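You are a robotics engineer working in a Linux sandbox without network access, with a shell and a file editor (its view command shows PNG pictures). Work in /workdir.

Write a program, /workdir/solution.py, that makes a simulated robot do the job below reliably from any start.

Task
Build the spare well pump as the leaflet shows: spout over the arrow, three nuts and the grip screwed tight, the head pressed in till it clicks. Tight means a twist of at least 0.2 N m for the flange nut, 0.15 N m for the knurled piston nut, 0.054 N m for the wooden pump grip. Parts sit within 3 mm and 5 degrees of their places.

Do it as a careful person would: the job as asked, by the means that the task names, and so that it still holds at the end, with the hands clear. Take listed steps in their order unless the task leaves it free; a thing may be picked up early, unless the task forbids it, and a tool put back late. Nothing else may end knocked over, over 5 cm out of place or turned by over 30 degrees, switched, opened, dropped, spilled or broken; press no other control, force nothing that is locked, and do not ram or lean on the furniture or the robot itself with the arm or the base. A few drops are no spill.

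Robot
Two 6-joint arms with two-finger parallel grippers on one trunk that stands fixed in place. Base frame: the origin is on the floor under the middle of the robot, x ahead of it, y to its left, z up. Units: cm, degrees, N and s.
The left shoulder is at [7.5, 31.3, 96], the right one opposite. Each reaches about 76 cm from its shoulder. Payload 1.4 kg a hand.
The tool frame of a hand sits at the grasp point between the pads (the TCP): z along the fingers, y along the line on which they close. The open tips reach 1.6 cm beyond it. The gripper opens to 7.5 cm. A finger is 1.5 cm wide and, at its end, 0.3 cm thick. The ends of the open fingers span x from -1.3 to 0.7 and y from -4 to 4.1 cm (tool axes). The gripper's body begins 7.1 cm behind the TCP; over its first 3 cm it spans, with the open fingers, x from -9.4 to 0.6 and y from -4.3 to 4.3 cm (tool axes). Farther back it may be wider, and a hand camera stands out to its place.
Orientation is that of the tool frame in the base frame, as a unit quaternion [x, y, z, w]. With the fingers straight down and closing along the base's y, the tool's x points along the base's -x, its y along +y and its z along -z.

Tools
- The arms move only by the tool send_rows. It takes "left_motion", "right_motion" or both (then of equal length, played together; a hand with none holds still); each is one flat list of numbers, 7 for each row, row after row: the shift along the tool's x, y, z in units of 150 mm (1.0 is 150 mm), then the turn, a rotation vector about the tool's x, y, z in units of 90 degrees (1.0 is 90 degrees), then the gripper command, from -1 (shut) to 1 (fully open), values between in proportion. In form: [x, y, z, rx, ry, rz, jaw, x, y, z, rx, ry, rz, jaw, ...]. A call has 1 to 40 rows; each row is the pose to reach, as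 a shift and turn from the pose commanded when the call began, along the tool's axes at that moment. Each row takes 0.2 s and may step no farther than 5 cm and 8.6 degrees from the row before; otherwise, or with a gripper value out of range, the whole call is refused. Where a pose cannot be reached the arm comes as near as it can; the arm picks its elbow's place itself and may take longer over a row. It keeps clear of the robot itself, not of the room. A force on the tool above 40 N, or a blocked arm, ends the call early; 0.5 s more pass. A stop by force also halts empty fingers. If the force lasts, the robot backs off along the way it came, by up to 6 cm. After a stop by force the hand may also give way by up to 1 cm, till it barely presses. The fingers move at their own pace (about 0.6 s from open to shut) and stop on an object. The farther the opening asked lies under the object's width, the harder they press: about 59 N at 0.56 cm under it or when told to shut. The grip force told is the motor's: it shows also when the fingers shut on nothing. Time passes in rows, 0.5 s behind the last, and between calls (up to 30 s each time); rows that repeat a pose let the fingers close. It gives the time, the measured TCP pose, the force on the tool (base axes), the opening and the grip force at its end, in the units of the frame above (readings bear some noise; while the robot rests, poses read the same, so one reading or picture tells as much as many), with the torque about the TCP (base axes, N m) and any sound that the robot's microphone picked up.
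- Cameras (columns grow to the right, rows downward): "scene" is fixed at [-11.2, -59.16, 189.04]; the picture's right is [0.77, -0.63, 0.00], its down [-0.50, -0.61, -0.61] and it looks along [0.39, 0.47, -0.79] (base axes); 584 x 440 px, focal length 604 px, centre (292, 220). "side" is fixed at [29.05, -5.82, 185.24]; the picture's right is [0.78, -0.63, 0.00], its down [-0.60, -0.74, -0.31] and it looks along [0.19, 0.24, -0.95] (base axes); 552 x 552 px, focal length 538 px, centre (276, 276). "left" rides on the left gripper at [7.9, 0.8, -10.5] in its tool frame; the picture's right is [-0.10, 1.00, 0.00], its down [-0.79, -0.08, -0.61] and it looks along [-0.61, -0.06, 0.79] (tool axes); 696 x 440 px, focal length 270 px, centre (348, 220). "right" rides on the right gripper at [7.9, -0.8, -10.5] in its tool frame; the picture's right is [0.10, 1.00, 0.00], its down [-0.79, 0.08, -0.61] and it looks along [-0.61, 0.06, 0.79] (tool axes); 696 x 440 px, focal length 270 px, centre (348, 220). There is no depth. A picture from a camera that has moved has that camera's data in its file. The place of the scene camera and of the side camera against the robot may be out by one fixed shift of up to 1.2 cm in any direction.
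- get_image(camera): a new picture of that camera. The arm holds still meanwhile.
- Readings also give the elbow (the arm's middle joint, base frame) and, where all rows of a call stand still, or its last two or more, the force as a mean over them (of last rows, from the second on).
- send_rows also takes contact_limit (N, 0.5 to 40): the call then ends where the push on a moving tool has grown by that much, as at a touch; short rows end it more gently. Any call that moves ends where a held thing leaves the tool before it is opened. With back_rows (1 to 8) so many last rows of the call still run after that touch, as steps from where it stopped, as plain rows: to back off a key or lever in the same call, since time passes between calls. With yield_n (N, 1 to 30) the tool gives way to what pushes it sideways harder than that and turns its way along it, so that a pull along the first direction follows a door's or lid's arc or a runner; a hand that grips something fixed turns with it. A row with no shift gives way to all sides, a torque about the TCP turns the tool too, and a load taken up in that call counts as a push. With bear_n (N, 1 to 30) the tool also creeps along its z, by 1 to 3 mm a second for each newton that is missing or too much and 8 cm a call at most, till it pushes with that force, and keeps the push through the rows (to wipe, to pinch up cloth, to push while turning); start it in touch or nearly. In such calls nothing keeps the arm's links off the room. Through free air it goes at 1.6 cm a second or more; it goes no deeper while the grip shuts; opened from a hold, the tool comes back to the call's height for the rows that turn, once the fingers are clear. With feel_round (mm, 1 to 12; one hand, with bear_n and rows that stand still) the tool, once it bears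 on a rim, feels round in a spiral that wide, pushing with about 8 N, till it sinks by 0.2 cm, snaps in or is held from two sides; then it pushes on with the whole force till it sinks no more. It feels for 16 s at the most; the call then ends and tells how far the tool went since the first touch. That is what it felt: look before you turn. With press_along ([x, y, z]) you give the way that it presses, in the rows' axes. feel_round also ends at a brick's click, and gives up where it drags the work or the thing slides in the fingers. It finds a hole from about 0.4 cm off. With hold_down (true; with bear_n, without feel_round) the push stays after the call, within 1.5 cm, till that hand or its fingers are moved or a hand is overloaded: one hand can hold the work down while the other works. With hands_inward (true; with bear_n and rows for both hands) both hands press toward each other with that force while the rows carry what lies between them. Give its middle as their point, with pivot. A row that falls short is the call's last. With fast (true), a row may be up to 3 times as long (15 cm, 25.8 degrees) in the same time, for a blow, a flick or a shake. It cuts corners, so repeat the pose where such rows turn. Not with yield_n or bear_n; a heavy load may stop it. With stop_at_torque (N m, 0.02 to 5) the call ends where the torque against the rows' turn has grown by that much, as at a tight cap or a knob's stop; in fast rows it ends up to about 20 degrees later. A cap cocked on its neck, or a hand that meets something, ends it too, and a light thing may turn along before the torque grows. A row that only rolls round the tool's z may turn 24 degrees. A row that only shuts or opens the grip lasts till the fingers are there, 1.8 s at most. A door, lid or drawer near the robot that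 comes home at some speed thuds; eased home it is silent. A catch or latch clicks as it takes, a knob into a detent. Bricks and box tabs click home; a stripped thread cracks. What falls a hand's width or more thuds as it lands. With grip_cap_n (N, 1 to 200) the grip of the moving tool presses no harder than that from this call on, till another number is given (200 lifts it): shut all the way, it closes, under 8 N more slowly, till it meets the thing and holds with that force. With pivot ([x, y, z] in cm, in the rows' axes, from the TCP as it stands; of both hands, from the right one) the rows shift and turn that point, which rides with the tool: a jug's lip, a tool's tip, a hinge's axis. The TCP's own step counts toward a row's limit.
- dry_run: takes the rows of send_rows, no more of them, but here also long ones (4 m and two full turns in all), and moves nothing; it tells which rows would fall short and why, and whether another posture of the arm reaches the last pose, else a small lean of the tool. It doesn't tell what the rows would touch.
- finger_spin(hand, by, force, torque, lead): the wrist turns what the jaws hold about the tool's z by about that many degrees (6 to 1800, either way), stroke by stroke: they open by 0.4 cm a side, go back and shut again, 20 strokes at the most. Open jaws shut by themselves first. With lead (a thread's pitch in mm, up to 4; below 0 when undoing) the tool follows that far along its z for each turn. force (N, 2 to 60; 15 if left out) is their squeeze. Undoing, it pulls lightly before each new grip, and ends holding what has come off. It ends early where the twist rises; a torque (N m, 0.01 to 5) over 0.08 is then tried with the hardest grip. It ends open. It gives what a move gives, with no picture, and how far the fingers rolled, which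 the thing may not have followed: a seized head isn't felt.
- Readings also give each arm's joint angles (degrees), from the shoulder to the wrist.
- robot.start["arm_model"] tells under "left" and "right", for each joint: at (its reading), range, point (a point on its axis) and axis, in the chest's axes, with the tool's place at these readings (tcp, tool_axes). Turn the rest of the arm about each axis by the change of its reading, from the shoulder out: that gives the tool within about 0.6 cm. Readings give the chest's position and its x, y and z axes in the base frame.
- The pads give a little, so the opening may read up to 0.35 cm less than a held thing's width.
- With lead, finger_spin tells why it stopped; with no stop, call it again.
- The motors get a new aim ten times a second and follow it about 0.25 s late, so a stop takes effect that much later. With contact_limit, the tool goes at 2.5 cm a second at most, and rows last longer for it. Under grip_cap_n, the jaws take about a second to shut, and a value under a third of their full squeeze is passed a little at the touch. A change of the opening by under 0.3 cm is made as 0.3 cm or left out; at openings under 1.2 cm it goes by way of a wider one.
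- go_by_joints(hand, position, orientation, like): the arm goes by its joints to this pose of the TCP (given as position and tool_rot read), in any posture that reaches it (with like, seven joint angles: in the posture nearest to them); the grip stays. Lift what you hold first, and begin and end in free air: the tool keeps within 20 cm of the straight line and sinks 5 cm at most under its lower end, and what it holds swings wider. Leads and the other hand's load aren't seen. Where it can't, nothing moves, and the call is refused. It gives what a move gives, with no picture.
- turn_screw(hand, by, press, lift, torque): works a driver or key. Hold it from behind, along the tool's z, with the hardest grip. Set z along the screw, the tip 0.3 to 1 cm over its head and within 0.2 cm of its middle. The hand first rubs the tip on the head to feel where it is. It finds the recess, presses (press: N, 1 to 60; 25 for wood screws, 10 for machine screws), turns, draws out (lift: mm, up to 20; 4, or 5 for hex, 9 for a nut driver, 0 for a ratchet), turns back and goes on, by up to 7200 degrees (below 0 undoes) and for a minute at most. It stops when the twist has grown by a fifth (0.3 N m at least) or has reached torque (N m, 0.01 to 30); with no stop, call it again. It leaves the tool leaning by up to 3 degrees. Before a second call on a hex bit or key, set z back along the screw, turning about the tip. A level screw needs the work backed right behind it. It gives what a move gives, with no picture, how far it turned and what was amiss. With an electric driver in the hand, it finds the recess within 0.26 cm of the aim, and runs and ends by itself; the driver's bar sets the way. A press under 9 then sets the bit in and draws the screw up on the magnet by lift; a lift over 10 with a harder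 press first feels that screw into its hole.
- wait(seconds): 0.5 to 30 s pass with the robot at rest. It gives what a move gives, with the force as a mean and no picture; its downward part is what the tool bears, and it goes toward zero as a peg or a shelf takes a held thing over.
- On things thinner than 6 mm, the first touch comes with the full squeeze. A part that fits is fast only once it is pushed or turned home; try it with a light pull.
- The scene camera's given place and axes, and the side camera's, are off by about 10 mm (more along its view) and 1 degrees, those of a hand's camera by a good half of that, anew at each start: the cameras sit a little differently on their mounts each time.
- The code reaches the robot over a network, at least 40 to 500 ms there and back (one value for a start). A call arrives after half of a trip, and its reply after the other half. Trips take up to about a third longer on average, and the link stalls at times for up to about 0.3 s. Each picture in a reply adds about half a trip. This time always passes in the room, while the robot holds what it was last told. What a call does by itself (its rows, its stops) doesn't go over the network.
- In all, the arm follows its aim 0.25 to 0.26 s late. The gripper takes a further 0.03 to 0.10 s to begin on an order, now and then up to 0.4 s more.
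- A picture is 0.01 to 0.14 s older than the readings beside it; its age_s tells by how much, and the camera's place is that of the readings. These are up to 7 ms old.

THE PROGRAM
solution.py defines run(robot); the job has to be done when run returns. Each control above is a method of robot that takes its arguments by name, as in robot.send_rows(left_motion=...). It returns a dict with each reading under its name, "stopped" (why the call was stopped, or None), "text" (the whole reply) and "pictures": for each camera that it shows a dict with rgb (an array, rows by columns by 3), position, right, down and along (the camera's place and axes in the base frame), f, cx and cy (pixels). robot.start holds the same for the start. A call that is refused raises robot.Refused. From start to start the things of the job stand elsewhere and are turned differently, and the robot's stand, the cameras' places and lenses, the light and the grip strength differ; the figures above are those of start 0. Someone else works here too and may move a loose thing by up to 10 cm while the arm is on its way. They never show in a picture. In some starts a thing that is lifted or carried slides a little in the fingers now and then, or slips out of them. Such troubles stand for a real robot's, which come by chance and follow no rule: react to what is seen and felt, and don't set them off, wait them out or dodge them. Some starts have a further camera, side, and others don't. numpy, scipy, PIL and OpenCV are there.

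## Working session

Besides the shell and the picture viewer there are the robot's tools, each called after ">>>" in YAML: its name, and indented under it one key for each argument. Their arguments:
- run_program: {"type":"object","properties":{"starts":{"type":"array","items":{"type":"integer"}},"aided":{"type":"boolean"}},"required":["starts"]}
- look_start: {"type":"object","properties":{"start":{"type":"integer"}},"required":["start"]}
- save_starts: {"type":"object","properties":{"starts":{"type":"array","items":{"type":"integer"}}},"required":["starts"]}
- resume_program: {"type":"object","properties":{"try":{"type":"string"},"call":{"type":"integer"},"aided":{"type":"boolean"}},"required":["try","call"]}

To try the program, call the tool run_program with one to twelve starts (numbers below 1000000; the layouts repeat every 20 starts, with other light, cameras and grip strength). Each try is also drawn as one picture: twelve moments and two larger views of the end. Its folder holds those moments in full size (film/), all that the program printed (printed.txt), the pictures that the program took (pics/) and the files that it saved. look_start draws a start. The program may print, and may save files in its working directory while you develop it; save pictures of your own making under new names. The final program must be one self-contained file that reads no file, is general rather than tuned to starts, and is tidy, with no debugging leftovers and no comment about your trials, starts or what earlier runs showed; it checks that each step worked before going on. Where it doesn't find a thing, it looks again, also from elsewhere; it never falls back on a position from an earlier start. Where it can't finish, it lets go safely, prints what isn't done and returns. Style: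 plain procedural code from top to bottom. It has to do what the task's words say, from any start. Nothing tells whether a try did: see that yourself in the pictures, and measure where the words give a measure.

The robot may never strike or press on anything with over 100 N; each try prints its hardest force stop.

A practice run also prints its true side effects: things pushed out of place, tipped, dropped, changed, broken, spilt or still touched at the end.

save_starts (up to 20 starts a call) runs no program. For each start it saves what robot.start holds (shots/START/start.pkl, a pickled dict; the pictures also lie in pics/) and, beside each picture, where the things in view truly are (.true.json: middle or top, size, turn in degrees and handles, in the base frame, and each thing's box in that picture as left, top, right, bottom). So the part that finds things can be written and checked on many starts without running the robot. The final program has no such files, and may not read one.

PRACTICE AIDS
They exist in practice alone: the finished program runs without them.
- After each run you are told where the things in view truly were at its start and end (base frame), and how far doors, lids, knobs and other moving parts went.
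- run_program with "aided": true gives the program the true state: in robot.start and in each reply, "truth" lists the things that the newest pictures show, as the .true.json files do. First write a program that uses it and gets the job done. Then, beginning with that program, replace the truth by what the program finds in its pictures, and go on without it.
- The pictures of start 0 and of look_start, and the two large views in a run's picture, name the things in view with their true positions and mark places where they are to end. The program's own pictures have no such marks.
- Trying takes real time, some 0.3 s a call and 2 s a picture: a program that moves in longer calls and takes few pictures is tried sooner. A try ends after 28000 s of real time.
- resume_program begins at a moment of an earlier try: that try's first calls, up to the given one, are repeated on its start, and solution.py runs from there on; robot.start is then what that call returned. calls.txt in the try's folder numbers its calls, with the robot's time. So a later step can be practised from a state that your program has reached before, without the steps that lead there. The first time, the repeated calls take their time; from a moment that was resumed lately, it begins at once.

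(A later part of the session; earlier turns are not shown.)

```bash
cd /workdir; cat src/m_run.py src/l_steps.py
```

```text
# ---------------------------------------------------------------- the survey

# Two sets of places to look from, for the left hand: point, heading, pitch and opening.
LOOKOUTS = ((((30, 10, 106), 0, 18, 0.0), ((34, 15, 100), 35, 10, OPEN), ((38, 28, 100), 0, 15, 0.0),
             ((36, 22, 101), -65, 18, OPEN)),
            (((36, 44, 99), -25, 20, OPEN), ((44, 30, 98), -35, 25, 0.0), ((30, 20, 98), -10, 0, OPEN),
             ((38, 8, 102), -15, 25, 0.0)))


def arrow_shows(T, views):
    """How much lighter than the plate the place of the white arrow is, if the foot is at the pose T."""
    arrow, plate = (apply(T, level([(3.8, -y), (3.8, y), (4.3, -y / 2), (4.3, y / 2)], 1.45)) for y in (0.4, 4))
    score = 0
    for view in views:
        seen = in_picture(view, arrow) & ~hidden(view.T[:3, 3], arrow, view.hands + [(SHAPES['foot'], T)])
        light, dark = (view.tone[sample(view.tone, project(view, points)[0])].min(1) for points in (arrow, plate))
        score += (light[seen] - np.median(dark) - 0.12).sum()
    return score


def face_foot(views, earlier):
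    """Turns the foot's model, which fits either way round, as it was earlier or else as its arrow shows."""
    ways = where('foot'), where('foot') @ turn(Z, 180)
    lay('foot', max(ways, key=lambda T: arrow_shows(T, views) if earlier is None else T[:3, 0] @ earlier[:3, 0]))


def seam_shows(T, view):
    """How sharply the picture changes where the knurled half begins, if the nut is at the pose T."""
    rings = apply(T, [circle(1.2, z) for z in np.linspace(1.04, 1.29, 6)])
    seen = ~hidden(view.T[:3, 3], apply(T, circle(1.25, 1.29)), view.hands + obstacles() + [(SHAPES['board'], where('board'))])
    tones = cv2.remap(view.tone, project(view, rings)[0].astype(np.float32), None, cv2.INTER_LINEAR)
    return norm(np.diff(tones, axis=0))[:, seen].sum()


def face_knurl():
    """Looks closely at the lying knurled nut, whose model fits either way round, and turns that as its seam shows."""
    middle = apply(where('knurl'), MARKS['knurl'][1])
    hand = 'left' if middle[1] > 0 else 'right'
    watch(hand, middle)
    view = look(hand)
    expect('knurl', view)
    ways = where('knurl'), where('knurl') @ shift(z=2.58) @ turn(X, 180)
    lay('knurl', max(ways, key=lambda T: seam_shows(T, view)))
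    digest(view)


def look_round():
    views = []
    park_both()
    for hand, s in SIDE.items():
        for (x, y, z), heading, pitch, gap in LOOKOUTS[world.surveys % 2]:
            T = aim((x, y * s, z), heading * s, pitch)
            if find_way(hand, T, OPEN):
                travel(hand, T, gap)
                views.append(picture(hand))
        park(hand)
    world.surveys += 1
    return views


def is_lost(name, reports):
    if name not in world.frames:
        return True
    verdicts = [report[name] for report in reports if name in report and not report[name].vague]
    missed = sum(v.size for v in verdicts if poor(v)) > sum(v.size for v in verdicts if not poor(v))
    return (any if world.frames[name].parent is None else all)((missed, world.misses[name] >= MISSES))


def get_bearings(views):
    """Finds the board and, by it and by the fingers, how the arms and the cameras truly stand."""
    find_board(views)
    for hand in HANDS:
        find_lens(hand, [view for view in views if view.hand == hand])
    for view in views:
        paint(view)
    misfits = sum(agreement(report) < 0.8 for report in digest_again(views))
    if misfits > len(views) / 3 or max(norm(world.errors[hand][18:]) for hand in HANDS) > 4:
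        start_filter(world.reply)
        raise Trouble('the board does not fit the pictures')


def survey(views):
    """Finds the board and every part that isn't where it was last seen."""
    if 'board' not in world.frames:
        get_bearings(views)
    things_may_slide(2)
    reports, earlier = digest_again(views), where('foot') if 'foot' in world.frames else None
    for view in views:
        paint(view)
    for group in (LARGE_PARTS, LARGE_PARTS, SMALL_PARTS, SMALL_PARTS):
        lost = [name for name in group if is_lost(name, reports)]
        lost = [name for name in lost if 'foot' not in lost or name not in carried('foot')]
        found = search(lost, views)
        if 'foot' in found:
            digest_again(views)
            face_foot(views, earlier)
        elif 'foot' in lost:
            raise Trouble('the foot is not to be seen')
        for name in group:
            world.misses[name] = MISSES if name in lost and name not in found and not on_seat(name, 1.5) else 0
            if name in found:
                world.covered.discard(name)
                world.done = [step for step in world.done if step.part != name or name == 'foot' and on_seat('barrel')]
            elif on_seat(name, 1.5) and (world.frames[name].parent is None or name in lost):
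                seat(name, SEATS[name].rest, (0.1, 0.1, 0.2, 1, 1, 5))
        reports = digest_again(views) if lost else reports
    for name in ('gasket', 'grip'):
        if name in world.frames:
            world.racks.setdefault(name, where(name))


# ---------------------------------------------------------------- the job

def free_hands():
    """Opens empty hands, and leaves what the others hold on its seat or on the board."""
    for hand in HANDS:
        if hand not in world.grasp and where(hand)[2, 3] < 97 and world.jaw[hand] < OPEN:
            set_jaws(hand, max(world.gap[hand] + 1.4, world.jaw[hand]), 2, grip_cap_n=200)
            withdraw(hand)
    for hand, grasp in list(world.grasp.items()):
        if grasp.part == 'piston' and (carried('piston') or on_seat('piston')):
            return_piston()
        elif on_seat(grasp.part):
            let_go(hand, SEATS[grasp.part].base)
        else:
            set_down(hand)


def begin(robot):
    world.robot, world.reply = robot, robot.start
    start_filter(robot.start)
    world.sent, world.jaw = dict(world.read), dict.fromkeys(HANDS, OPEN)
    world.trim = {hand: np.eye(4) for hand in HANDS}
    world.grasp, world.misses, world.failures, world.done = {}, Counter(), Counter(), []
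    world.racks, world.track = {}, []
    world.surveys, world.clicked = 0, False


def work():
    """Goes through the steps; after a trouble it frees the hands, looks round and takes the step up again."""
    unsure = not world.surveys
    while len(world.done) < len(STEPS):
        step = next(step for step in STEPS if step not in world.done)
        needed = PARTS if step is STEPS[0] else ('foot', step.part)
        try:
            if unsure or any(world.misses[name] >= MISSES for name in needed):
                free_hands()
                survey(look_round())
                for name in needed:
                    if world.misses[name] >= MISSES:
                        raise Trouble(f'the {name} is not to be seen')
                if where('knurl')[2, 2] < 0.5 and not world.misses['knurl']:
                    face_knurl()
                unsure = False
            else:
                step.action()
                world.done.append(step)
        except (Trouble, world.robot.Refused) as trouble:
            print(f'While trying to {step.label}: {trouble}.')
            world.failures[step.label] += 1
            unsure = True
            if world.failures[step.label] > 5:
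                return


def run(robot):
    begin(robot)
    work()
    for closing in (free_hands, park_both):
        try:
            closing()
        except (Trouble, robot.Refused) as trouble:
            print(f'While clearing the hands: {trouble}.')
    left = [step.label for step in STEPS if step not in world.done]
    print('Not done: ' + '; '.join(left) + '.' if left else 'The pump is built.')


# ---------------------------------------------------------------- the steps of the leaflet

def sits_right(name):
    return on_seat(name) and depth_of(name) > SEATS[name].home - 0.25 and between(where(name)[:3, 2], Z) < 5


def lay_in(name):
    """Lowers the gasket, the poppet or the barrel onto the foot."""
    if sits_right(name):
        park_both()
        watch('left', entry(name))
        expect(name, look('left'))
    else:
        hand, heading = bring_in(name)
        go(hand, held_at(name, heading, 0.5 * (name == 'gasket') - SEATS[name].home), step=0.4)
        let_go(hand, 'foot')
        if name == 'gasket':
            seat(name, SEATS[name].home, (0.1, 0.1, 0.1, 0.5, 0.5, 1))
        else:
            loosen(name, (0.1, 0.1, 0.3, 1, 1, 1))
        expect(name, *look_both(hand))
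    if not sits_right(name):
        raise Trouble(f'the {name} does not sit right')
    world.covered |= {'gasket': {'gasket'}, 'barrel': {'poppet'}}.get(name, set())


def put_on_nut(name):
    if where('nut1')[1, 3] < where('nut2')[1, 3] and not on_seat('nut1') and not on_seat('nut2'):
        left, right = where('nut2'), where('nut1')
        lay('nut1', left)
        lay('nut2', right)
    if not on_seat(name):
        hand, _ = bring_in(name)
        let_go(hand, 'foot')
        find_on_seat(name, [picture(hand) for hand in HANDS])


def tighten_nuts():
    jobs = {hand: find_strokes(hand, name, (60, 65, 55, 50, 45)) for hand, name in zip(HANDS, ('nut1', 'nut2'))}
    for group in [jobs] if not world.failures['tighten the flange nuts'] else [{hand: jobs[hand]} for hand in HANDS]:
        run_down(group)
        for hand, job in group.items():
            tighten(hand, job, 0.28)


def lower_piston(hand, heading):
    go(hand, held_at('piston', heading, 0.2 - SEATS['piston'].home), step=0.6)
    slacken(hand)
    look_both(hand)
    if depth_of('piston') < SEATS['piston'].home - 1:
        raise Trouble('the piston does not go down the barrel')
    let_go(hand, 'barrel')
    seat('piston', SEATS['piston'].home, (0.15, 0.15, 0.03, 0.5, 0.5, 0.1))
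    world.covered |= set(carried('piston'))
    expect('piston', *look_both(hand))


def insert_piston():
    lower_piston(*bring_in('piston'))


def thread_on(name):
    """Lets the seal or the knurled nut down the rod as far as the barrel's mouth, and lets it slide on from there."""
    if not on_seat(name) or depth_of(name) < 8:
        hand, heading = bring_in(name)
        go(hand, upright(inverse(world.frames[name].T), entry('piston') + 0.3 * Z, heading), step=0.4)
        look_at_seat(hand, name)
        if not on_seat(name):
            raise Trouble(f'the {name} is not on the rod')
        if depth_of(name) > 5:
            go(hand, upright(inverse(world.frames[name].T), entry('piston') - 0.3 * Z, heading), step=0.2)
        else:
            go(hand, where(hand), step=0.4)
        let_go(hand, 'piston')
        piston_may_lean()
        if depth_of(name) < 6 and all(shows(name, view) for view in look_both(hand)):
            raise Trouble(f'the {name} does not slide down the rod')
    seat(name, SEATS[name].rest, (0.05, 0.05, 0.1, 1, 1, 0.1))
    world.covered.add(name)
    world.misses[name] = 0
    look_both('left')


def raise_piston(hand, height):
    heading = heading_of(where(hand))
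    go(hand, held_at('piston', heading, height), step=0.8)
    settle(hand, shift(z=height + depth_of('piston')) @ where(hand), [world.grasp[hand].pads], 0.25, 1.0)
    slacken(hand)
    if height < 0:
        centre('piston')


def tighten_knurl():
    """Runs the nut down while a hand holds the rod, and tightens it while a hand holds the piston's disc."""
    take_from('right', 'piston', 70, 85)
    raise_piston('right', -0.9)
    watch('left', apply(where('piston'), (0, 0, 3)))
    look_both('right')
    world.covered -= {'seal', 'knurl'}
    view = picture('left')
    find_on_seat('knurl', [view])
    expect('seal', view)
    run_down({'left': find_strokes('left', 'knurl', (90, 80))})
    withdraw('left')
    raise_piston('right', 2.6)
    look_both('right')
    take_from('left', 'disc', -65, 90)
    job = find_strokes('right', 'knurl', (80, 90, 70))
    begin_strokes('right', job)
    tighten('right', job, 0.2)
    return_piston()


def return_piston():
    """Lets the piston that a hand holds back down the barrel."""
    hand = world.frames['piston'].parent
    if world.grasp[hand] is GRASPS['disc']:
        hand = OTHER[hand]
        take_from(hand, 'piston', -60 * SIDE[hand], 85)
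    heading = heading_of(where(hand))
    watch(OTHER[hand], entry('piston'))
    if not on_seat('piston'):
        enter(hand, 'piston', heading)
    lower_piston(hand, heading)


def press_head():
    hand, heading = bring_in('head')

    def over_mouth(height):
        return upright(inverse(world.frames['head'].T), entry('piston') + height * Z, heading)

    if depth_of('head') < 5.5:
        go(hand, over_mouth(0.5), step=0.4)
        watch(OTHER[hand], entry('piston'))
        for _ in range(2):
            look_at_seat(hand, 'head')
            settle(hand, over_mouth(0.3), holes('head'), 0.06)
        world.clicked = False
        go(hand, over_mouth(-0.5), step=0.15)
    for force in (12, 19, 25, 29, 33):
        if not world.clicked:
            push(hand, [(over_mouth(-0.5), entry('piston'), -force * Z)])
    push(hand, [(over_mouth(-0.5), entry('piston'), 0 * Z)])
    let_go(hand, 'barrel')
    loosen('head', (0.1, 0.1, 0.3, 1, 1, 0))
    expect('head', *look_both(hand))
    if not world.clicked or depth_of('head') < SEATS['head'].home - 0.25 or between(where('head')[:3, 2], Z) > 4:
        raise Trouble('the head has not clicked home')


def twist_grip(hand, holder):
    """Bears down on the grip and turns it against the held rod; gives the twist that this takes."""
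    T, point, felt = where(hand), where('grip')[:3, 3], []
    for force in (0, 14):
        if force:
            shut_on(holder, GRASPS['neck'], 200)
        for angle in (0, -12, -24):
            push(hand, [(turn(Z, angle, point) @ T, point, -force * Z)])
        felt.append(twist_on(hand, 'grip'))
        set_jaws(holder, GRASPS['neck'].width + 1.4, 2)
        push(hand, [(turn(Z, angle, point) @ T, point, 0 * Z) for angle in (-24, 0)])
    return felt[1] - felt[0]


def square_grip(hand, job):
    """Turns the piston by its neck until the grip is in line with the studs."""
    middle, span = (job.first + job.last) / 2, job.last - job.first
    for _ in range(5):
        skew = np.clip((bearing(where('foot')[:3, 0]) - bearing(where('grip')[:3, 0]) + 90) % 180 - 90, -span, span)
        if abs(skew) < 2.5:
            return
        make_room(hand)
        go(hand, stroke_pose(job, middle), job.gap)
        send({hand: sweep(hand, job, middle, middle - skew / 2, job.gap, 8)})
        set_jaws(hand, 0.0, 3)
        send({hand: sweep(hand, job, middle - skew / 2, middle + skew / 2, 0.0, 16)})
        set_jaws(hand, job.gap, 2)
        world.frames['grip'].T = world.frames['grip'].T @ turn(Z, skew)
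        loosen('grip', (0.1, 0.1, 0, 0, 0, 8))
        withdraw(hand)
        watch(OTHER[hand], apply(where('grip'), GRASPS['grip'].point))
        expect('grip', *look_both(hand))
    raise Trouble('the grip is not in line with the studs')


def screw_on_grip():
    """Holds the grip on the rod while the other hand turns the rod into it."""
    hand, heading = bring_in('grip')
    other = OTHER[hand]
    go(hand, held_at('grip', heading, -0.3 - max(depth_of('grip'), SEATS['grip'].rest)), step=0.15)
    look_at_seat(hand, 'grip')
    job = find_strokes(other, 'neck', (92, 85))
    job.first, job.last = job.last, job.first
    for degrees in [1900] + 6 * [750]:
        begin_strokes(other, job)
        for _ in range(degrees // (3 * (job.last - job.first))):
            three_strokes({other: job})
        go(other, stroke_pose(job, (job.first + job.last) / 2))
        twist = twist_grip(hand, other)
        withdraw(other)
        go(hand, held_at('grip', heading, -SEATS['grip'].home - 0.3), step=0.2)
        look_at_seat(hand, 'grip')
        if twist > 0.1 and depth_of('grip') > SEATS['grip'].home - 0.15:
            break
    else:
        raise Trouble('the grip does not get tight')
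    let_go(hand, 'barrel')
    expect('grip', *look_both(hand))
    square_grip(other, job)


STEPS = [SimpleNamespace(label=label, part=part, action=action) for label, part, action in (
    ('bring the foot within reach', 'foot', place_foot),
    ('lay the gasket on', 'gasket', partial(lay_in, 'gasket')),
    ('put the poppet in', 'poppet', partial(lay_in, 'poppet')),
    ('set the barrel on', 'barrel', partial(lay_in, 'barrel')),
    ('put the first flange nut on', 'nut1', partial(put_on_nut, 'nut1')),
    ('put the second flange nut on', 'nut2', partial(put_on_nut, 'nut2')),
    ('tighten the flange nuts', 'barrel', tighten_nuts),
    ('put the piston in', 'piston', insert_piston),
    ('put the seal on', 'seal', partial(thread_on, 'seal')),
    ('put the knurled nut on', 'knurl', partial(thread_on, 'knurl')),
    ('tighten the knurled nut', 'knurl', tighten_knurl),
    ('press the head in', 'head', press_head),
    ('screw the grip on', 'grip', screw_on_grip))]
```

```bash
cd /workdir; cat src/h_move.py src/g_plan.py src/j_screw.py
```

```text
# ---------------------------------------------------------------- moving and looking

TRIM_LIMIT = np.array([1.5, 1.5, 1.5, 4, 4, 4])
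# Degrees by which each joint trails its command per N m.
GIVE = np.degrees(1 / np.array([360, 360, 360, 13.5, 13.5, 13.5]))
WEIGHTS = {'barrel': 4.0, 'piston': 2.1, 'knurl': 0.7, 'head': 0.7, 'poppet': 0.6}
# A thing counts as lost once it has been missed in this many pictures in a row.
MISSES = 3


def note(reply):
    world.reply = reply
    world.clicked |= 'snap' in reply['text'] or 'click' in reply['text']
    for hand in HANDS:
        note_pose(hand, read_pose(reply, hand))
        world.gap[hand] = reply[hand + '_finger_gap']


def send(legs, **options):
    """Plays rows of (commanded pose, opening) for one hand or both, and tells whether all of them ran."""
    motion = {}
    for hand, rows in legs.items():
        back = inverse(world.sent[hand])
        motion[hand + '_motion'] = [float(value) for T, gap in rows
                                    for value in (*step_of(back @ T) / (15, 15, 15, 90, 90, 90), 2 * gap / OPEN - 1)]
    reply = world.robot.send_rows(**motion, **options)
    note(reply)
    done = not reply['stopped'] and 'out of reach' not in reply['text']
    for hand, rows in legs.items():
        world.sent[hand], world.jaw[hand] = rows[-1]
        if not done:
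            world.trim[hand] = np.eye(4)
            world.sent[hand] = command(hand, where(hand))
    for hand, grasp in list(world.grasp.items()):
        if world.gap[hand] < grasp.least or not grasp.squeeze and reply[hand + '_grip_force'] < 1:
            release(hand)
            world.misses[grasp.part] = MISSES
            raise Trouble(f'the {grasp.part} has slipped out of the {hand} hand')
    return done


def command(hand, T, point=0 * Z, force=0 * Z):
    """The pose to send so that a hand's soft joints bear its load at T, and put a force on a point."""
    reading, lift = reading_for(hand, T) @ world.trim[hand], sum(WEIGHTS.get(name, 0) for name in carried(hand)) * Z
    q = joints(hand, reading)[0]
    ideal, axes, _ = chain(hand, q)
    torques = np.degrees(axes.T @ np.r_[force + lift, np.cross(point, force) + np.cross(T[:3, 3], lift)]) / 100
    return chain(hand, q + torques * (GIVE + world.errors[hand][12:18]))[0] @ inverse(ideal) @ reading


def play(hand, poses, gap):
    return all(send({hand: [(T, gap) for T in poses[i:i + 40]]}) for i in range(0, len(poses), 40))


def go(hand, T, gap=None, step=2.0):
    """Moves a hand straight to a pose."""
    return play(hand, glide(world.sent[hand], command(hand, T), step, 8.2), world.jaw[hand] if gap is None else gap)


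def miss(hand, T):
    """How far a hand is from a pose, with 8 degrees counted as a centimetre."""
    step = step_of(inverse(where(hand)) @ T)
    return max(norm(step[:3]), norm(step[3:]) / 8)


def settle(hand, T, marks, tolerance, upward=0.4):
    """Moves through free air until the marks, given in the tool's axes, truly are where the pose T puts them."""
    for _ in range(8):
        if not go(hand, T) or norm((apply(T, marks) - apply(where(hand), marks)) * (1, 1, upward)).max() < tolerance:
            break
        step = step_of(inverse(where(hand)) @ T)
        trim = step_of(world.trim[hand]) + step * (0.9 if norm(step[:3]) > 0.3 else 0.4)
        world.trim[hand] = pose(trim.clip(-TRIM_LIMIT, TRIM_LIMIT))


def push(hand, stations):
    """Takes a hand through stations of (pose, point, force on that point)."""
    poses = [world.sent[hand]]
    for station in stations:
        poses += glide(poses[-1], command(hand, *station), 1.0, 3.0)
    return play(hand, poses[1:] + 3 * poses[-1:], world.jaw[hand])


def set_jaws(hand, gap, rows=1, **options):
    send({hand: [(world.sent[hand], min(gap, OPEN))] * rows}, **options)


def gets_to(hand, goal, gap):
    """Takes a hand through free air to a pose, and tells whether it got there."""
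    way = find_way(hand, goal, world.gap[hand] if gap is None else max(gap, world.gap[hand]))
    world.trim[hand] = np.eye(4)
    if way is None or not all(go(hand, T, gap, 4.0) for T in way):
        return False
    lag = step_of(inverse(world.read[hand]) @ world.sent[hand])
    if not carried(hand) and (norm(lag[:3]) > 0.4 or norm(lag[3:]) > 1.2):
        # Rows count from the pose last commanded, which a stop leaves in doubt; a free arm shows it.
        world.sent[hand] = world.read[hand]
        go(hand, goal)
    return True


def travel(hand, goal, gap=None, first=True):
    """Takes a hand to a pose; if need be, the other hand gets out of the way."""
    for attempt in range(3):
        if gets_to(hand, goal, gap):
            return
        if attempt == 0 and first and not carried(OTHER[hand]):
            park(OTHER[hand], False)
    raise Trouble(f'the {hand} hand finds no free way')


def park(hand, first=True):
    T = aim((27, 38 * SIDE[hand], 101), -10 * SIDE[hand], 20)
    if miss(hand, T) > 3:
        travel(hand, T, None, first)


def park_both():
    for hand in sorted(HANDS, key=lambda hand: -where(hand)[1, 3] * SIDE[hand]):
        park(hand)


def make_room(hand):
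    if not carried(OTHER[hand]):
        park(OTHER[hand])


def picture(hand):
    squeezed = [world.gap[holder] + 0.1 for holder, grasp in world.grasp.items() if grasp.part == 'gasket']
    SHAPES['gasket'] = gasket_shape(min(squeezed + [GASKET_WIDTH]) / GASKET_WIDTH)
    view = new_view(hand, world.robot.get_image(camera=hand)['pictures'][hand])
    paint(view)
    return view


def count_misses(report):
    for name, verdict in report.items():
        if name in PARTS and verdict.size > 40 and not verdict.vague:
            world.misses[name] = world.misses[name] + 1 if poor(verdict) else 0


def look(hand):
    view = picture(hand)
    view.report = digest(view)
    count_misses(view.report)
    return view


def look_both(hand):
    return look(OTHER[hand]), look(hand)


def watch(hand, point, across=None):
    """Sets a hand's camera on a point, looking across a direction, or else across the other hand's line of sight."""
    poses = [aim(point, heading, pitch) @ shift(-1.5, 0, -far)
             for heading in range(-120, 121, 10) for pitch in (35, 50, 65, 80) for far in (7, 11, 15, 20)]
    partner, choices = where(OTHER[hand]), []
    bodies = hand_bodies(partner, world.gap[OTHER[hand]]) + obstacles(carried(OTHER[hand]))
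    sight = unit((point - apply(partner, LENS[OTHER[hand]][:3, 3])) * (1, 1, 0)) if across is None else across
    for T, room in zip(poses, clearance(hand, poses, OPEN, obstacles(), other=partner)):
        if room > 2:
            eye = apply(T, LENS[hand][:3, 3])
            way = unit(point - eye)
            marks = point - 1.2 * way + np.outer((-0.5, 0, 0.5), np.cross(way, Z)) + 0.3 * Z
            score = (1 - abs(way @ sight) - 0.5 * abs(way[2] + 0.4) - hidden(eye, marks, bodies).mean()
                     - 0.03 * norm(point - eye) + 0.1 * min(room, 5) - 0.002 * miss(hand, T))
            choices.append((score, T))
    choices.sort(key=lambda entry: -entry[0])
    if not any(miss(hand, T) < 2 or gets_to(hand, T, OPEN) for _, T in choices[:30:6]):
        raise Trouble(f'the {hand} hand finds no place to watch from')


# ---------------------------------------------------------------- keeping clear

LEAFLET = shape([loft(level(rectangle(16.5, 45, -23, 23), -1.2), level(rectangle(31, 45, -23, 23), 27), WOOD)], 50.0)
TRUNK = shape([slab(rectangle(-20, 17.8, -45, 45), 50, 88, DARK), tube(10, 88, 140, DARK, x=-8)]
              + [tube(8, 88, 100, DARK, *shoulder(hand)[:2]) for hand in HANDS], 50.0)
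# Balls that cover the gripper's body, its wrist and its camera: x, y, z and radius.
BALLS = np.array([(x, y, -8.2, 2.2) for x in (-7.4, -4.3, -1.2) for y in (-2.3, 2.3)]
                 + [(-4.4, 0, -12, 3.2), (-4.4, 0, -16.6, 3.6), (-8.5, 0, -16.6, 4.2), (0.5, 0, -11, 1.0),
                    (3, 0, -11, 0.8), (5.5, 0, -11, 0.8), (8.5, 0.8, -11.2, 1.6)])
# The radius of a forearm, and the further room that the robot keeps between it and the other arm.
FOREARM, ELBOW_ROOM = 4.5, 3.0


def hand_balls(hand, poses, gap):
    """Middles and radii of balls that cover a hand and its forearm, for many poses."""
    points = [apply(shift(y=side * gap / 2), FINGERS[side].at[::3]) for side in (1, -1)]
    points += [[(x, side * (gap / 2 + 2.4), z) for x in (-9.3, -6, -2.5, 0.9) for z in (-6, -9)] for side in (1, -1)]
    points = np.vstack(points)
    radii = np.r_[0.7 * np.clip(-(points[:, 2] + 1) / 5, 0, 1), BALLS[:, 3], np.full(5, FOREARM)]
    points = np.vstack([points, BALLS[:, :3] * (1, SIDE[hand], 1)])
    middles = points @ poses[:, :3, :3].transpose(0, 2, 1) + poses[:, None, :3, 3]
    return np.concatenate([middles, forearm(hand, poses)], 1), radii


def carried(holder):
    """The parts that ride with a hand or with another part."""
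    held = [name for name in PARTS if name in world.frames and world.frames[name].parent == holder]
    return held + [rider for name in held for rider in carried(name)]


def obstacles(skip=()):
    bodies = [(SHAPES[name], where(name)) for name in PARTS if name in world.frames and name not in skip]
    return bodies + ([(LEAFLET, where('board'))] if 'board' in world.frames else [])


def clearance(hand, poses, gap, bodies, load=(), other=None):
    """For each pose, how far a hand and its load are from the top, the bodies, the other hand and the end of reach."""
    poses = np.array(poses)
    readings = poses @ (inverse(where(hand)) @ shift(*world.errors[hand][18:]) @ world.read[hand])
    readings[:, :3, 3] -= world.errors[hand][18:]
    result = joints(hand, readings)[1] / 2 - 1
    reached = result > -1
    if reached.any():
        poses = poses[reached]
        middles, radii = hand_balls(hand, poses, gap)
        if len(load):
            middles = np.concatenate([middles, load @ poses[:, :3, :3].transpose(0, 2, 1) + poses[:, None, :3, 3]], 1)
            radii = np.r_[radii, np.zeros(len(load))]
        points = middles.reshape(-1, 3)
        free = distance(points, bodies + [(TRUNK, np.eye(4))], 8.5) - np.tile(0.7 * (radii == BALLS[-1, 3]), len(poses))
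        free = np.minimum(free, points[:, 2] - ground(points) + 0.3)
        if other is not None:
            apart = distance_to_hand(points, OTHER[hand], other) - np.tile(ELBOW_ROOM * (radii == FOREARM), len(poses))
            free = np.minimum(free, apart)
        result[reached] = np.minimum(result[reached], (free.reshape(len(poses), -1) - radii).min(1))
    return result


def distance_to_hand(points, hand, T):
    middles, radii = hand_balls(hand, T[None], world.gap[hand])
    result = distance(points, hand_bodies(T, world.gap[hand]), 12.0)
    for middle, radius in zip(middles[0][radii > 0.75], radii[radii > 0.75]):
        result = np.minimum(result, norm(points - middle) - radius - ELBOW_ROOM * (radius == FOREARM))
    return result


def load_points(hand):
    points = [apply(inverse(where(hand)) @ where(name), SHAPES[name].at[::5]) for name in carried(hand)]
    return np.vstack(points) if points else ()


def natural(hand, T, offset, share):
    """A pose moved from T toward the shoulder, aside and up, and turned by some share toward the arm's own direction."""
    out = unit((T[:3, 3] - shoulder(hand)) * (1, 1, 0))
    point = T[:3, 3] + offset @ np.array([-out, np.cross(Z, out), Z])
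    pitch = between(T[:3, 2], -Z)
    easy = aim(point, bearing(out), pitch if carried(hand) else max(pitch, 45))
    T = shift(*point - T[:3, 3]) @ T
    return T @ pose(share * step_of(inverse(T) @ easy))


def find_way(hand, goal, gap):
    """The shortest of many ways by which a hand gets to a goal untouched, with its load over the table, or None."""
    start, bodies, load, other = where(hand), obstacles(carried(hand)), load_points(hand), where(OTHER[hand])
    ends = clearance(hand, [start, goal], gap, bodies, load, other) - 0.25
    chance, ways, top = np.random.default_rng(1), [[start, goal]], max(start[2, 3], goal[2, 3])
    for i in range(600):
        size, vias = 3 + i / 24, []
        for T in (start, goal):
            offset = size * chance.uniform((-0.5, -0.6, 0), (1, 0.6, 1)) * (1, i % 3 == 0, 1)
            vias.append(natural(hand, T, offset + (top - T[2, 3]) * chance.integers(2) * Z, max(chance.uniform(-0.5, 1), 0)))
        ways.append([start] + (vias, vias[:1], vias[1:], vias)[i % 4] + [goal])
    if len(load):
        rim = min(inside_board(start[:3, 3]), inside_board(goal[:3, 3]), 0) - 0.1
        ways = [way for way in ways if min(inside_board(T[:3, 3]) for T in way) > rim]
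    ways.sort(key=lambda way: sum(norm(b[:3, 3] - a[:3, 3]) for a, b in zip(way, way[1:])))
    for berth in (2.0, 0.6):
        for way in ways:
            poses = [start] + [T for a, b in zip(way, way[1:]) for T in glide(a, b, 1.5, 6.0)]
            gone = np.r_[0, np.cumsum(norm(np.diff([T[:3, 3] for T in poses], axis=0)))]
            need = np.minimum(berth, np.minimum(ends[0] + 0.15 * gone, ends[1] + 0.15 * (gone[-1] - gone)))
            if all((clearance(hand, poses[k::4], gap, bodies, load, other) >= need[k::4]).all()
                   for k in (2, 0, 1, 3) if k < len(poses)):
                return way[1:]
    return None


# ---------------------------------------------------------------- screwing

def find_on_seat(name, views):
    """Finds how far down its stud or rod a part sits, and lets it ride with that from now on."""
    depths = np.arange(SEATS[name].rest - (0.05 if name == 'knurl' else 0.7), SEATS[name].home + 0.3, 0.05)
    scores = match(SHAPES[name], where(SEATS[name].base) @ shift(*SEATS[name].point), -np.outer(depths, Z),
                   [(view, uncovered(view, view.hands)) for view in views], 0.05)
    seat(name, depths[scores.argmax()], (0.03, 0.03, 0.1, 1, 1, 0.1))
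    for view in views:
        view.report = digest(view)
    expect(name, *views)


def plan_strokes(hand, key, pitches):
    """The hold and the widest free range of headings for turning a part clockwise about its axis, or None."""
    name, other = GRASPS[key].part, where(OTHER[hand]) if carried(OTHER[hand]) else None
    headings, bodies, best = np.arange(130, -131, -5), obstacles([name, 'seal'] if name == 'knurl' else [name]), (0, None)
    for pitch in pitches:
        job = SimpleNamespace(key=key, hold=hold_on(key, 0, pitch), gap=GRASPS[key].width + 1.4)
        poses = np.array([stroke_pose(job, heading) for heading in headings])
        sunk = shift(z=0 if name == 'piston' else depth_of(name) - SEATS[name].home) @ poses
        free = np.minimum(*(clearance(hand, P, job.gap, bodies, other=other) for P in (poses, sunk)))
        free[1:][np.abs(np.diff(joints(hand, poses)[0][:, :3], axis=0)).max(1) > 7] = 0
        for count in range(5, 18):
            room = np.lib.stride_tricks.sliding_window_view(free, count).min(1)
            score = count + 10 * min(room.max(), 0.7) + min(room.max(), 2)
            if room.max() > 0.2 and score > best[0]:
                windows = np.nonzero(room > room.max() - 0.08)[0]
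                job.first = headings[windows[len(windows) // 2]]
                job.last = job.first - 5 * (count - 1)
                best = (score, job)
    return best[1]


def find_strokes(hand, key, pitches):
    job = make_way(partial(plan_strokes, hand, key, pitches))
    if not job:
        raise Trouble(f'the {hand} hand has no room to turn the {GRASPS[key].part}')
    return job


def stroke_pose(job, heading):
    grasp = GRASPS[job.key]
    return shift(*apply(where(grasp.part), grasp.point) - grasp.point + 0.3 * Z) @ turn(Z, heading) @ job.hold


def sweep(hand, job, start, end, gap, count=5):
    """Rows that work the jaws and then take a hand round the job's axis, easing in and out."""
    shares = (1 - np.cos(np.linspace(0, np.pi, count + 1))) / 2
    return [(command(hand, stroke_pose(job, start + share * (end - start))), gap) for share in shares]


def begin_strokes(hand, job):
    middle = (job.first + job.last) / 2
    travel(hand, stroke_pose(job, middle) @ shift(z=-3), job.gap)
    expect(GRASPS[job.key].part, look(hand))
    settle(hand, stroke_pose(job, middle), [GRASPS[job.key].pads], 0.15, 1.0)
    world.trim[hand] = pose(step_of(world.trim[hand]) * (0.5, 0.5, 0.5, 0, 0, 0))
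    send({hand: sweep(hand, job, middle, job.first, job.gap)}, fast=True)


def three_strokes(jobs):
    """Turns parts on by three quick strokes, with one hand or with both; after a stop the hands begin anew."""
    legs = {}
    for hand, job in jobs.items():
        shut = 0.1 if job.key == 'neck' else GRASPS[job.key].width - 0.35
        legs[hand] = 3 * (sweep(hand, job, job.first, job.last, shut) + sweep(hand, job, job.last, job.first, job.gap))
    if not send(legs, fast=True):
        for hand, job in jobs.items():
            set_jaws(hand, job.gap, 2)
            go(hand, shift(z=0.3) @ where(hand) @ shift(z=-3))
            look(hand)
        for hand, job in jobs.items():
            begin_strokes(hand, job)


def run_down(jobs):
    """Turns nuts down their threads until they sink no farther."""
    depths = {hand: [] for hand in jobs}
    for hand, job in jobs.items():
        begin_strokes(hand, job)
    while jobs:
        three_strokes(jobs)
        things_may_slide(1)
        for hand, job in list(jobs.items()):
            loosen(job.key, (0, 0, 0.1, 0, 0, 0))
            if OTHER[hand] in world.grasp:
                slacken(OTHER[hand], 0.5)
            look(hand)
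            depths[hand].append(depth_of(job.key))
            stalled = len(depths[hand]) > 3 and depths[hand][-1] < max(depths[hand][:-3]) + 0.05
            if stalled and depths[hand][-1] < SEATS[job.key].home - 0.25:
                raise Trouble(f'the {job.key} does not run down its thread')
            if stalled or depths[hand][-1] > SEATS[job.key].home - 0.02:
                jobs = {other: jobs[other] for other in jobs if other != hand}


def twist_on(hand, name):
    """The twist, in N m, with which a part resists a hand that turns it clockwise."""
    lever = (where(hand) - where(name))[:3, 3] / 100
    return world.reply[hand + '_wrist_torque'][2] + np.cross(lever, world.reply[hand + '_force'])[2]


def hard_stroke(hand, job, enough):
    """One slow stroke with the hardest grip, cut short at enough twist; gives the highest twist that it met."""
    go(hand, stroke_pose(job, job.first), job.gap)
    shut_on(hand, GRASPS[job.key], 200)
    headings, felt = np.linspace(job.first, max(job.last, job.first - 60), 6), []
    for start, end in zip(headings, headings[1:]):
        rows = sweep(hand, job, start, end, 0.0, 2)[1:]
        send({hand: rows + rows[-1:] * 3})
        felt.append(twist_on(hand, job.key))
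        if felt[-1] > enough:
            break
    set_jaws(hand, job.gap, 4)
    friction = twist_on(hand, job.key)
    go(hand, stroke_pose(job, end))
    send({hand: sweep(hand, job, end, job.first, job.gap)}, fast=True)
    return max(felt) - friction


def tighten(hand, job, twist):
    """Makes hard strokes until two of them have met this twist."""
    felt = []
    while sum(value > twist for value in felt) < 2:
        if len(felt) == 20:
            raise Trouble(f'the {job.key} does not get tight')
        felt.append(hard_stroke(hand, job, twist + 0.12))
        things_may_slide(1.5)
        loosen(job.key, (0, 0, 0.03, 0, 0, 0))
        if OTHER[hand] in world.grasp:
            slacken(OTHER[hand], 0.5)
        look(hand)
    if depth_of(job.key) < SEATS[job.key].home - 0.25:
        raise Trouble(f'the {job.key} is stuck above its seat')
    withdraw(hand)
```

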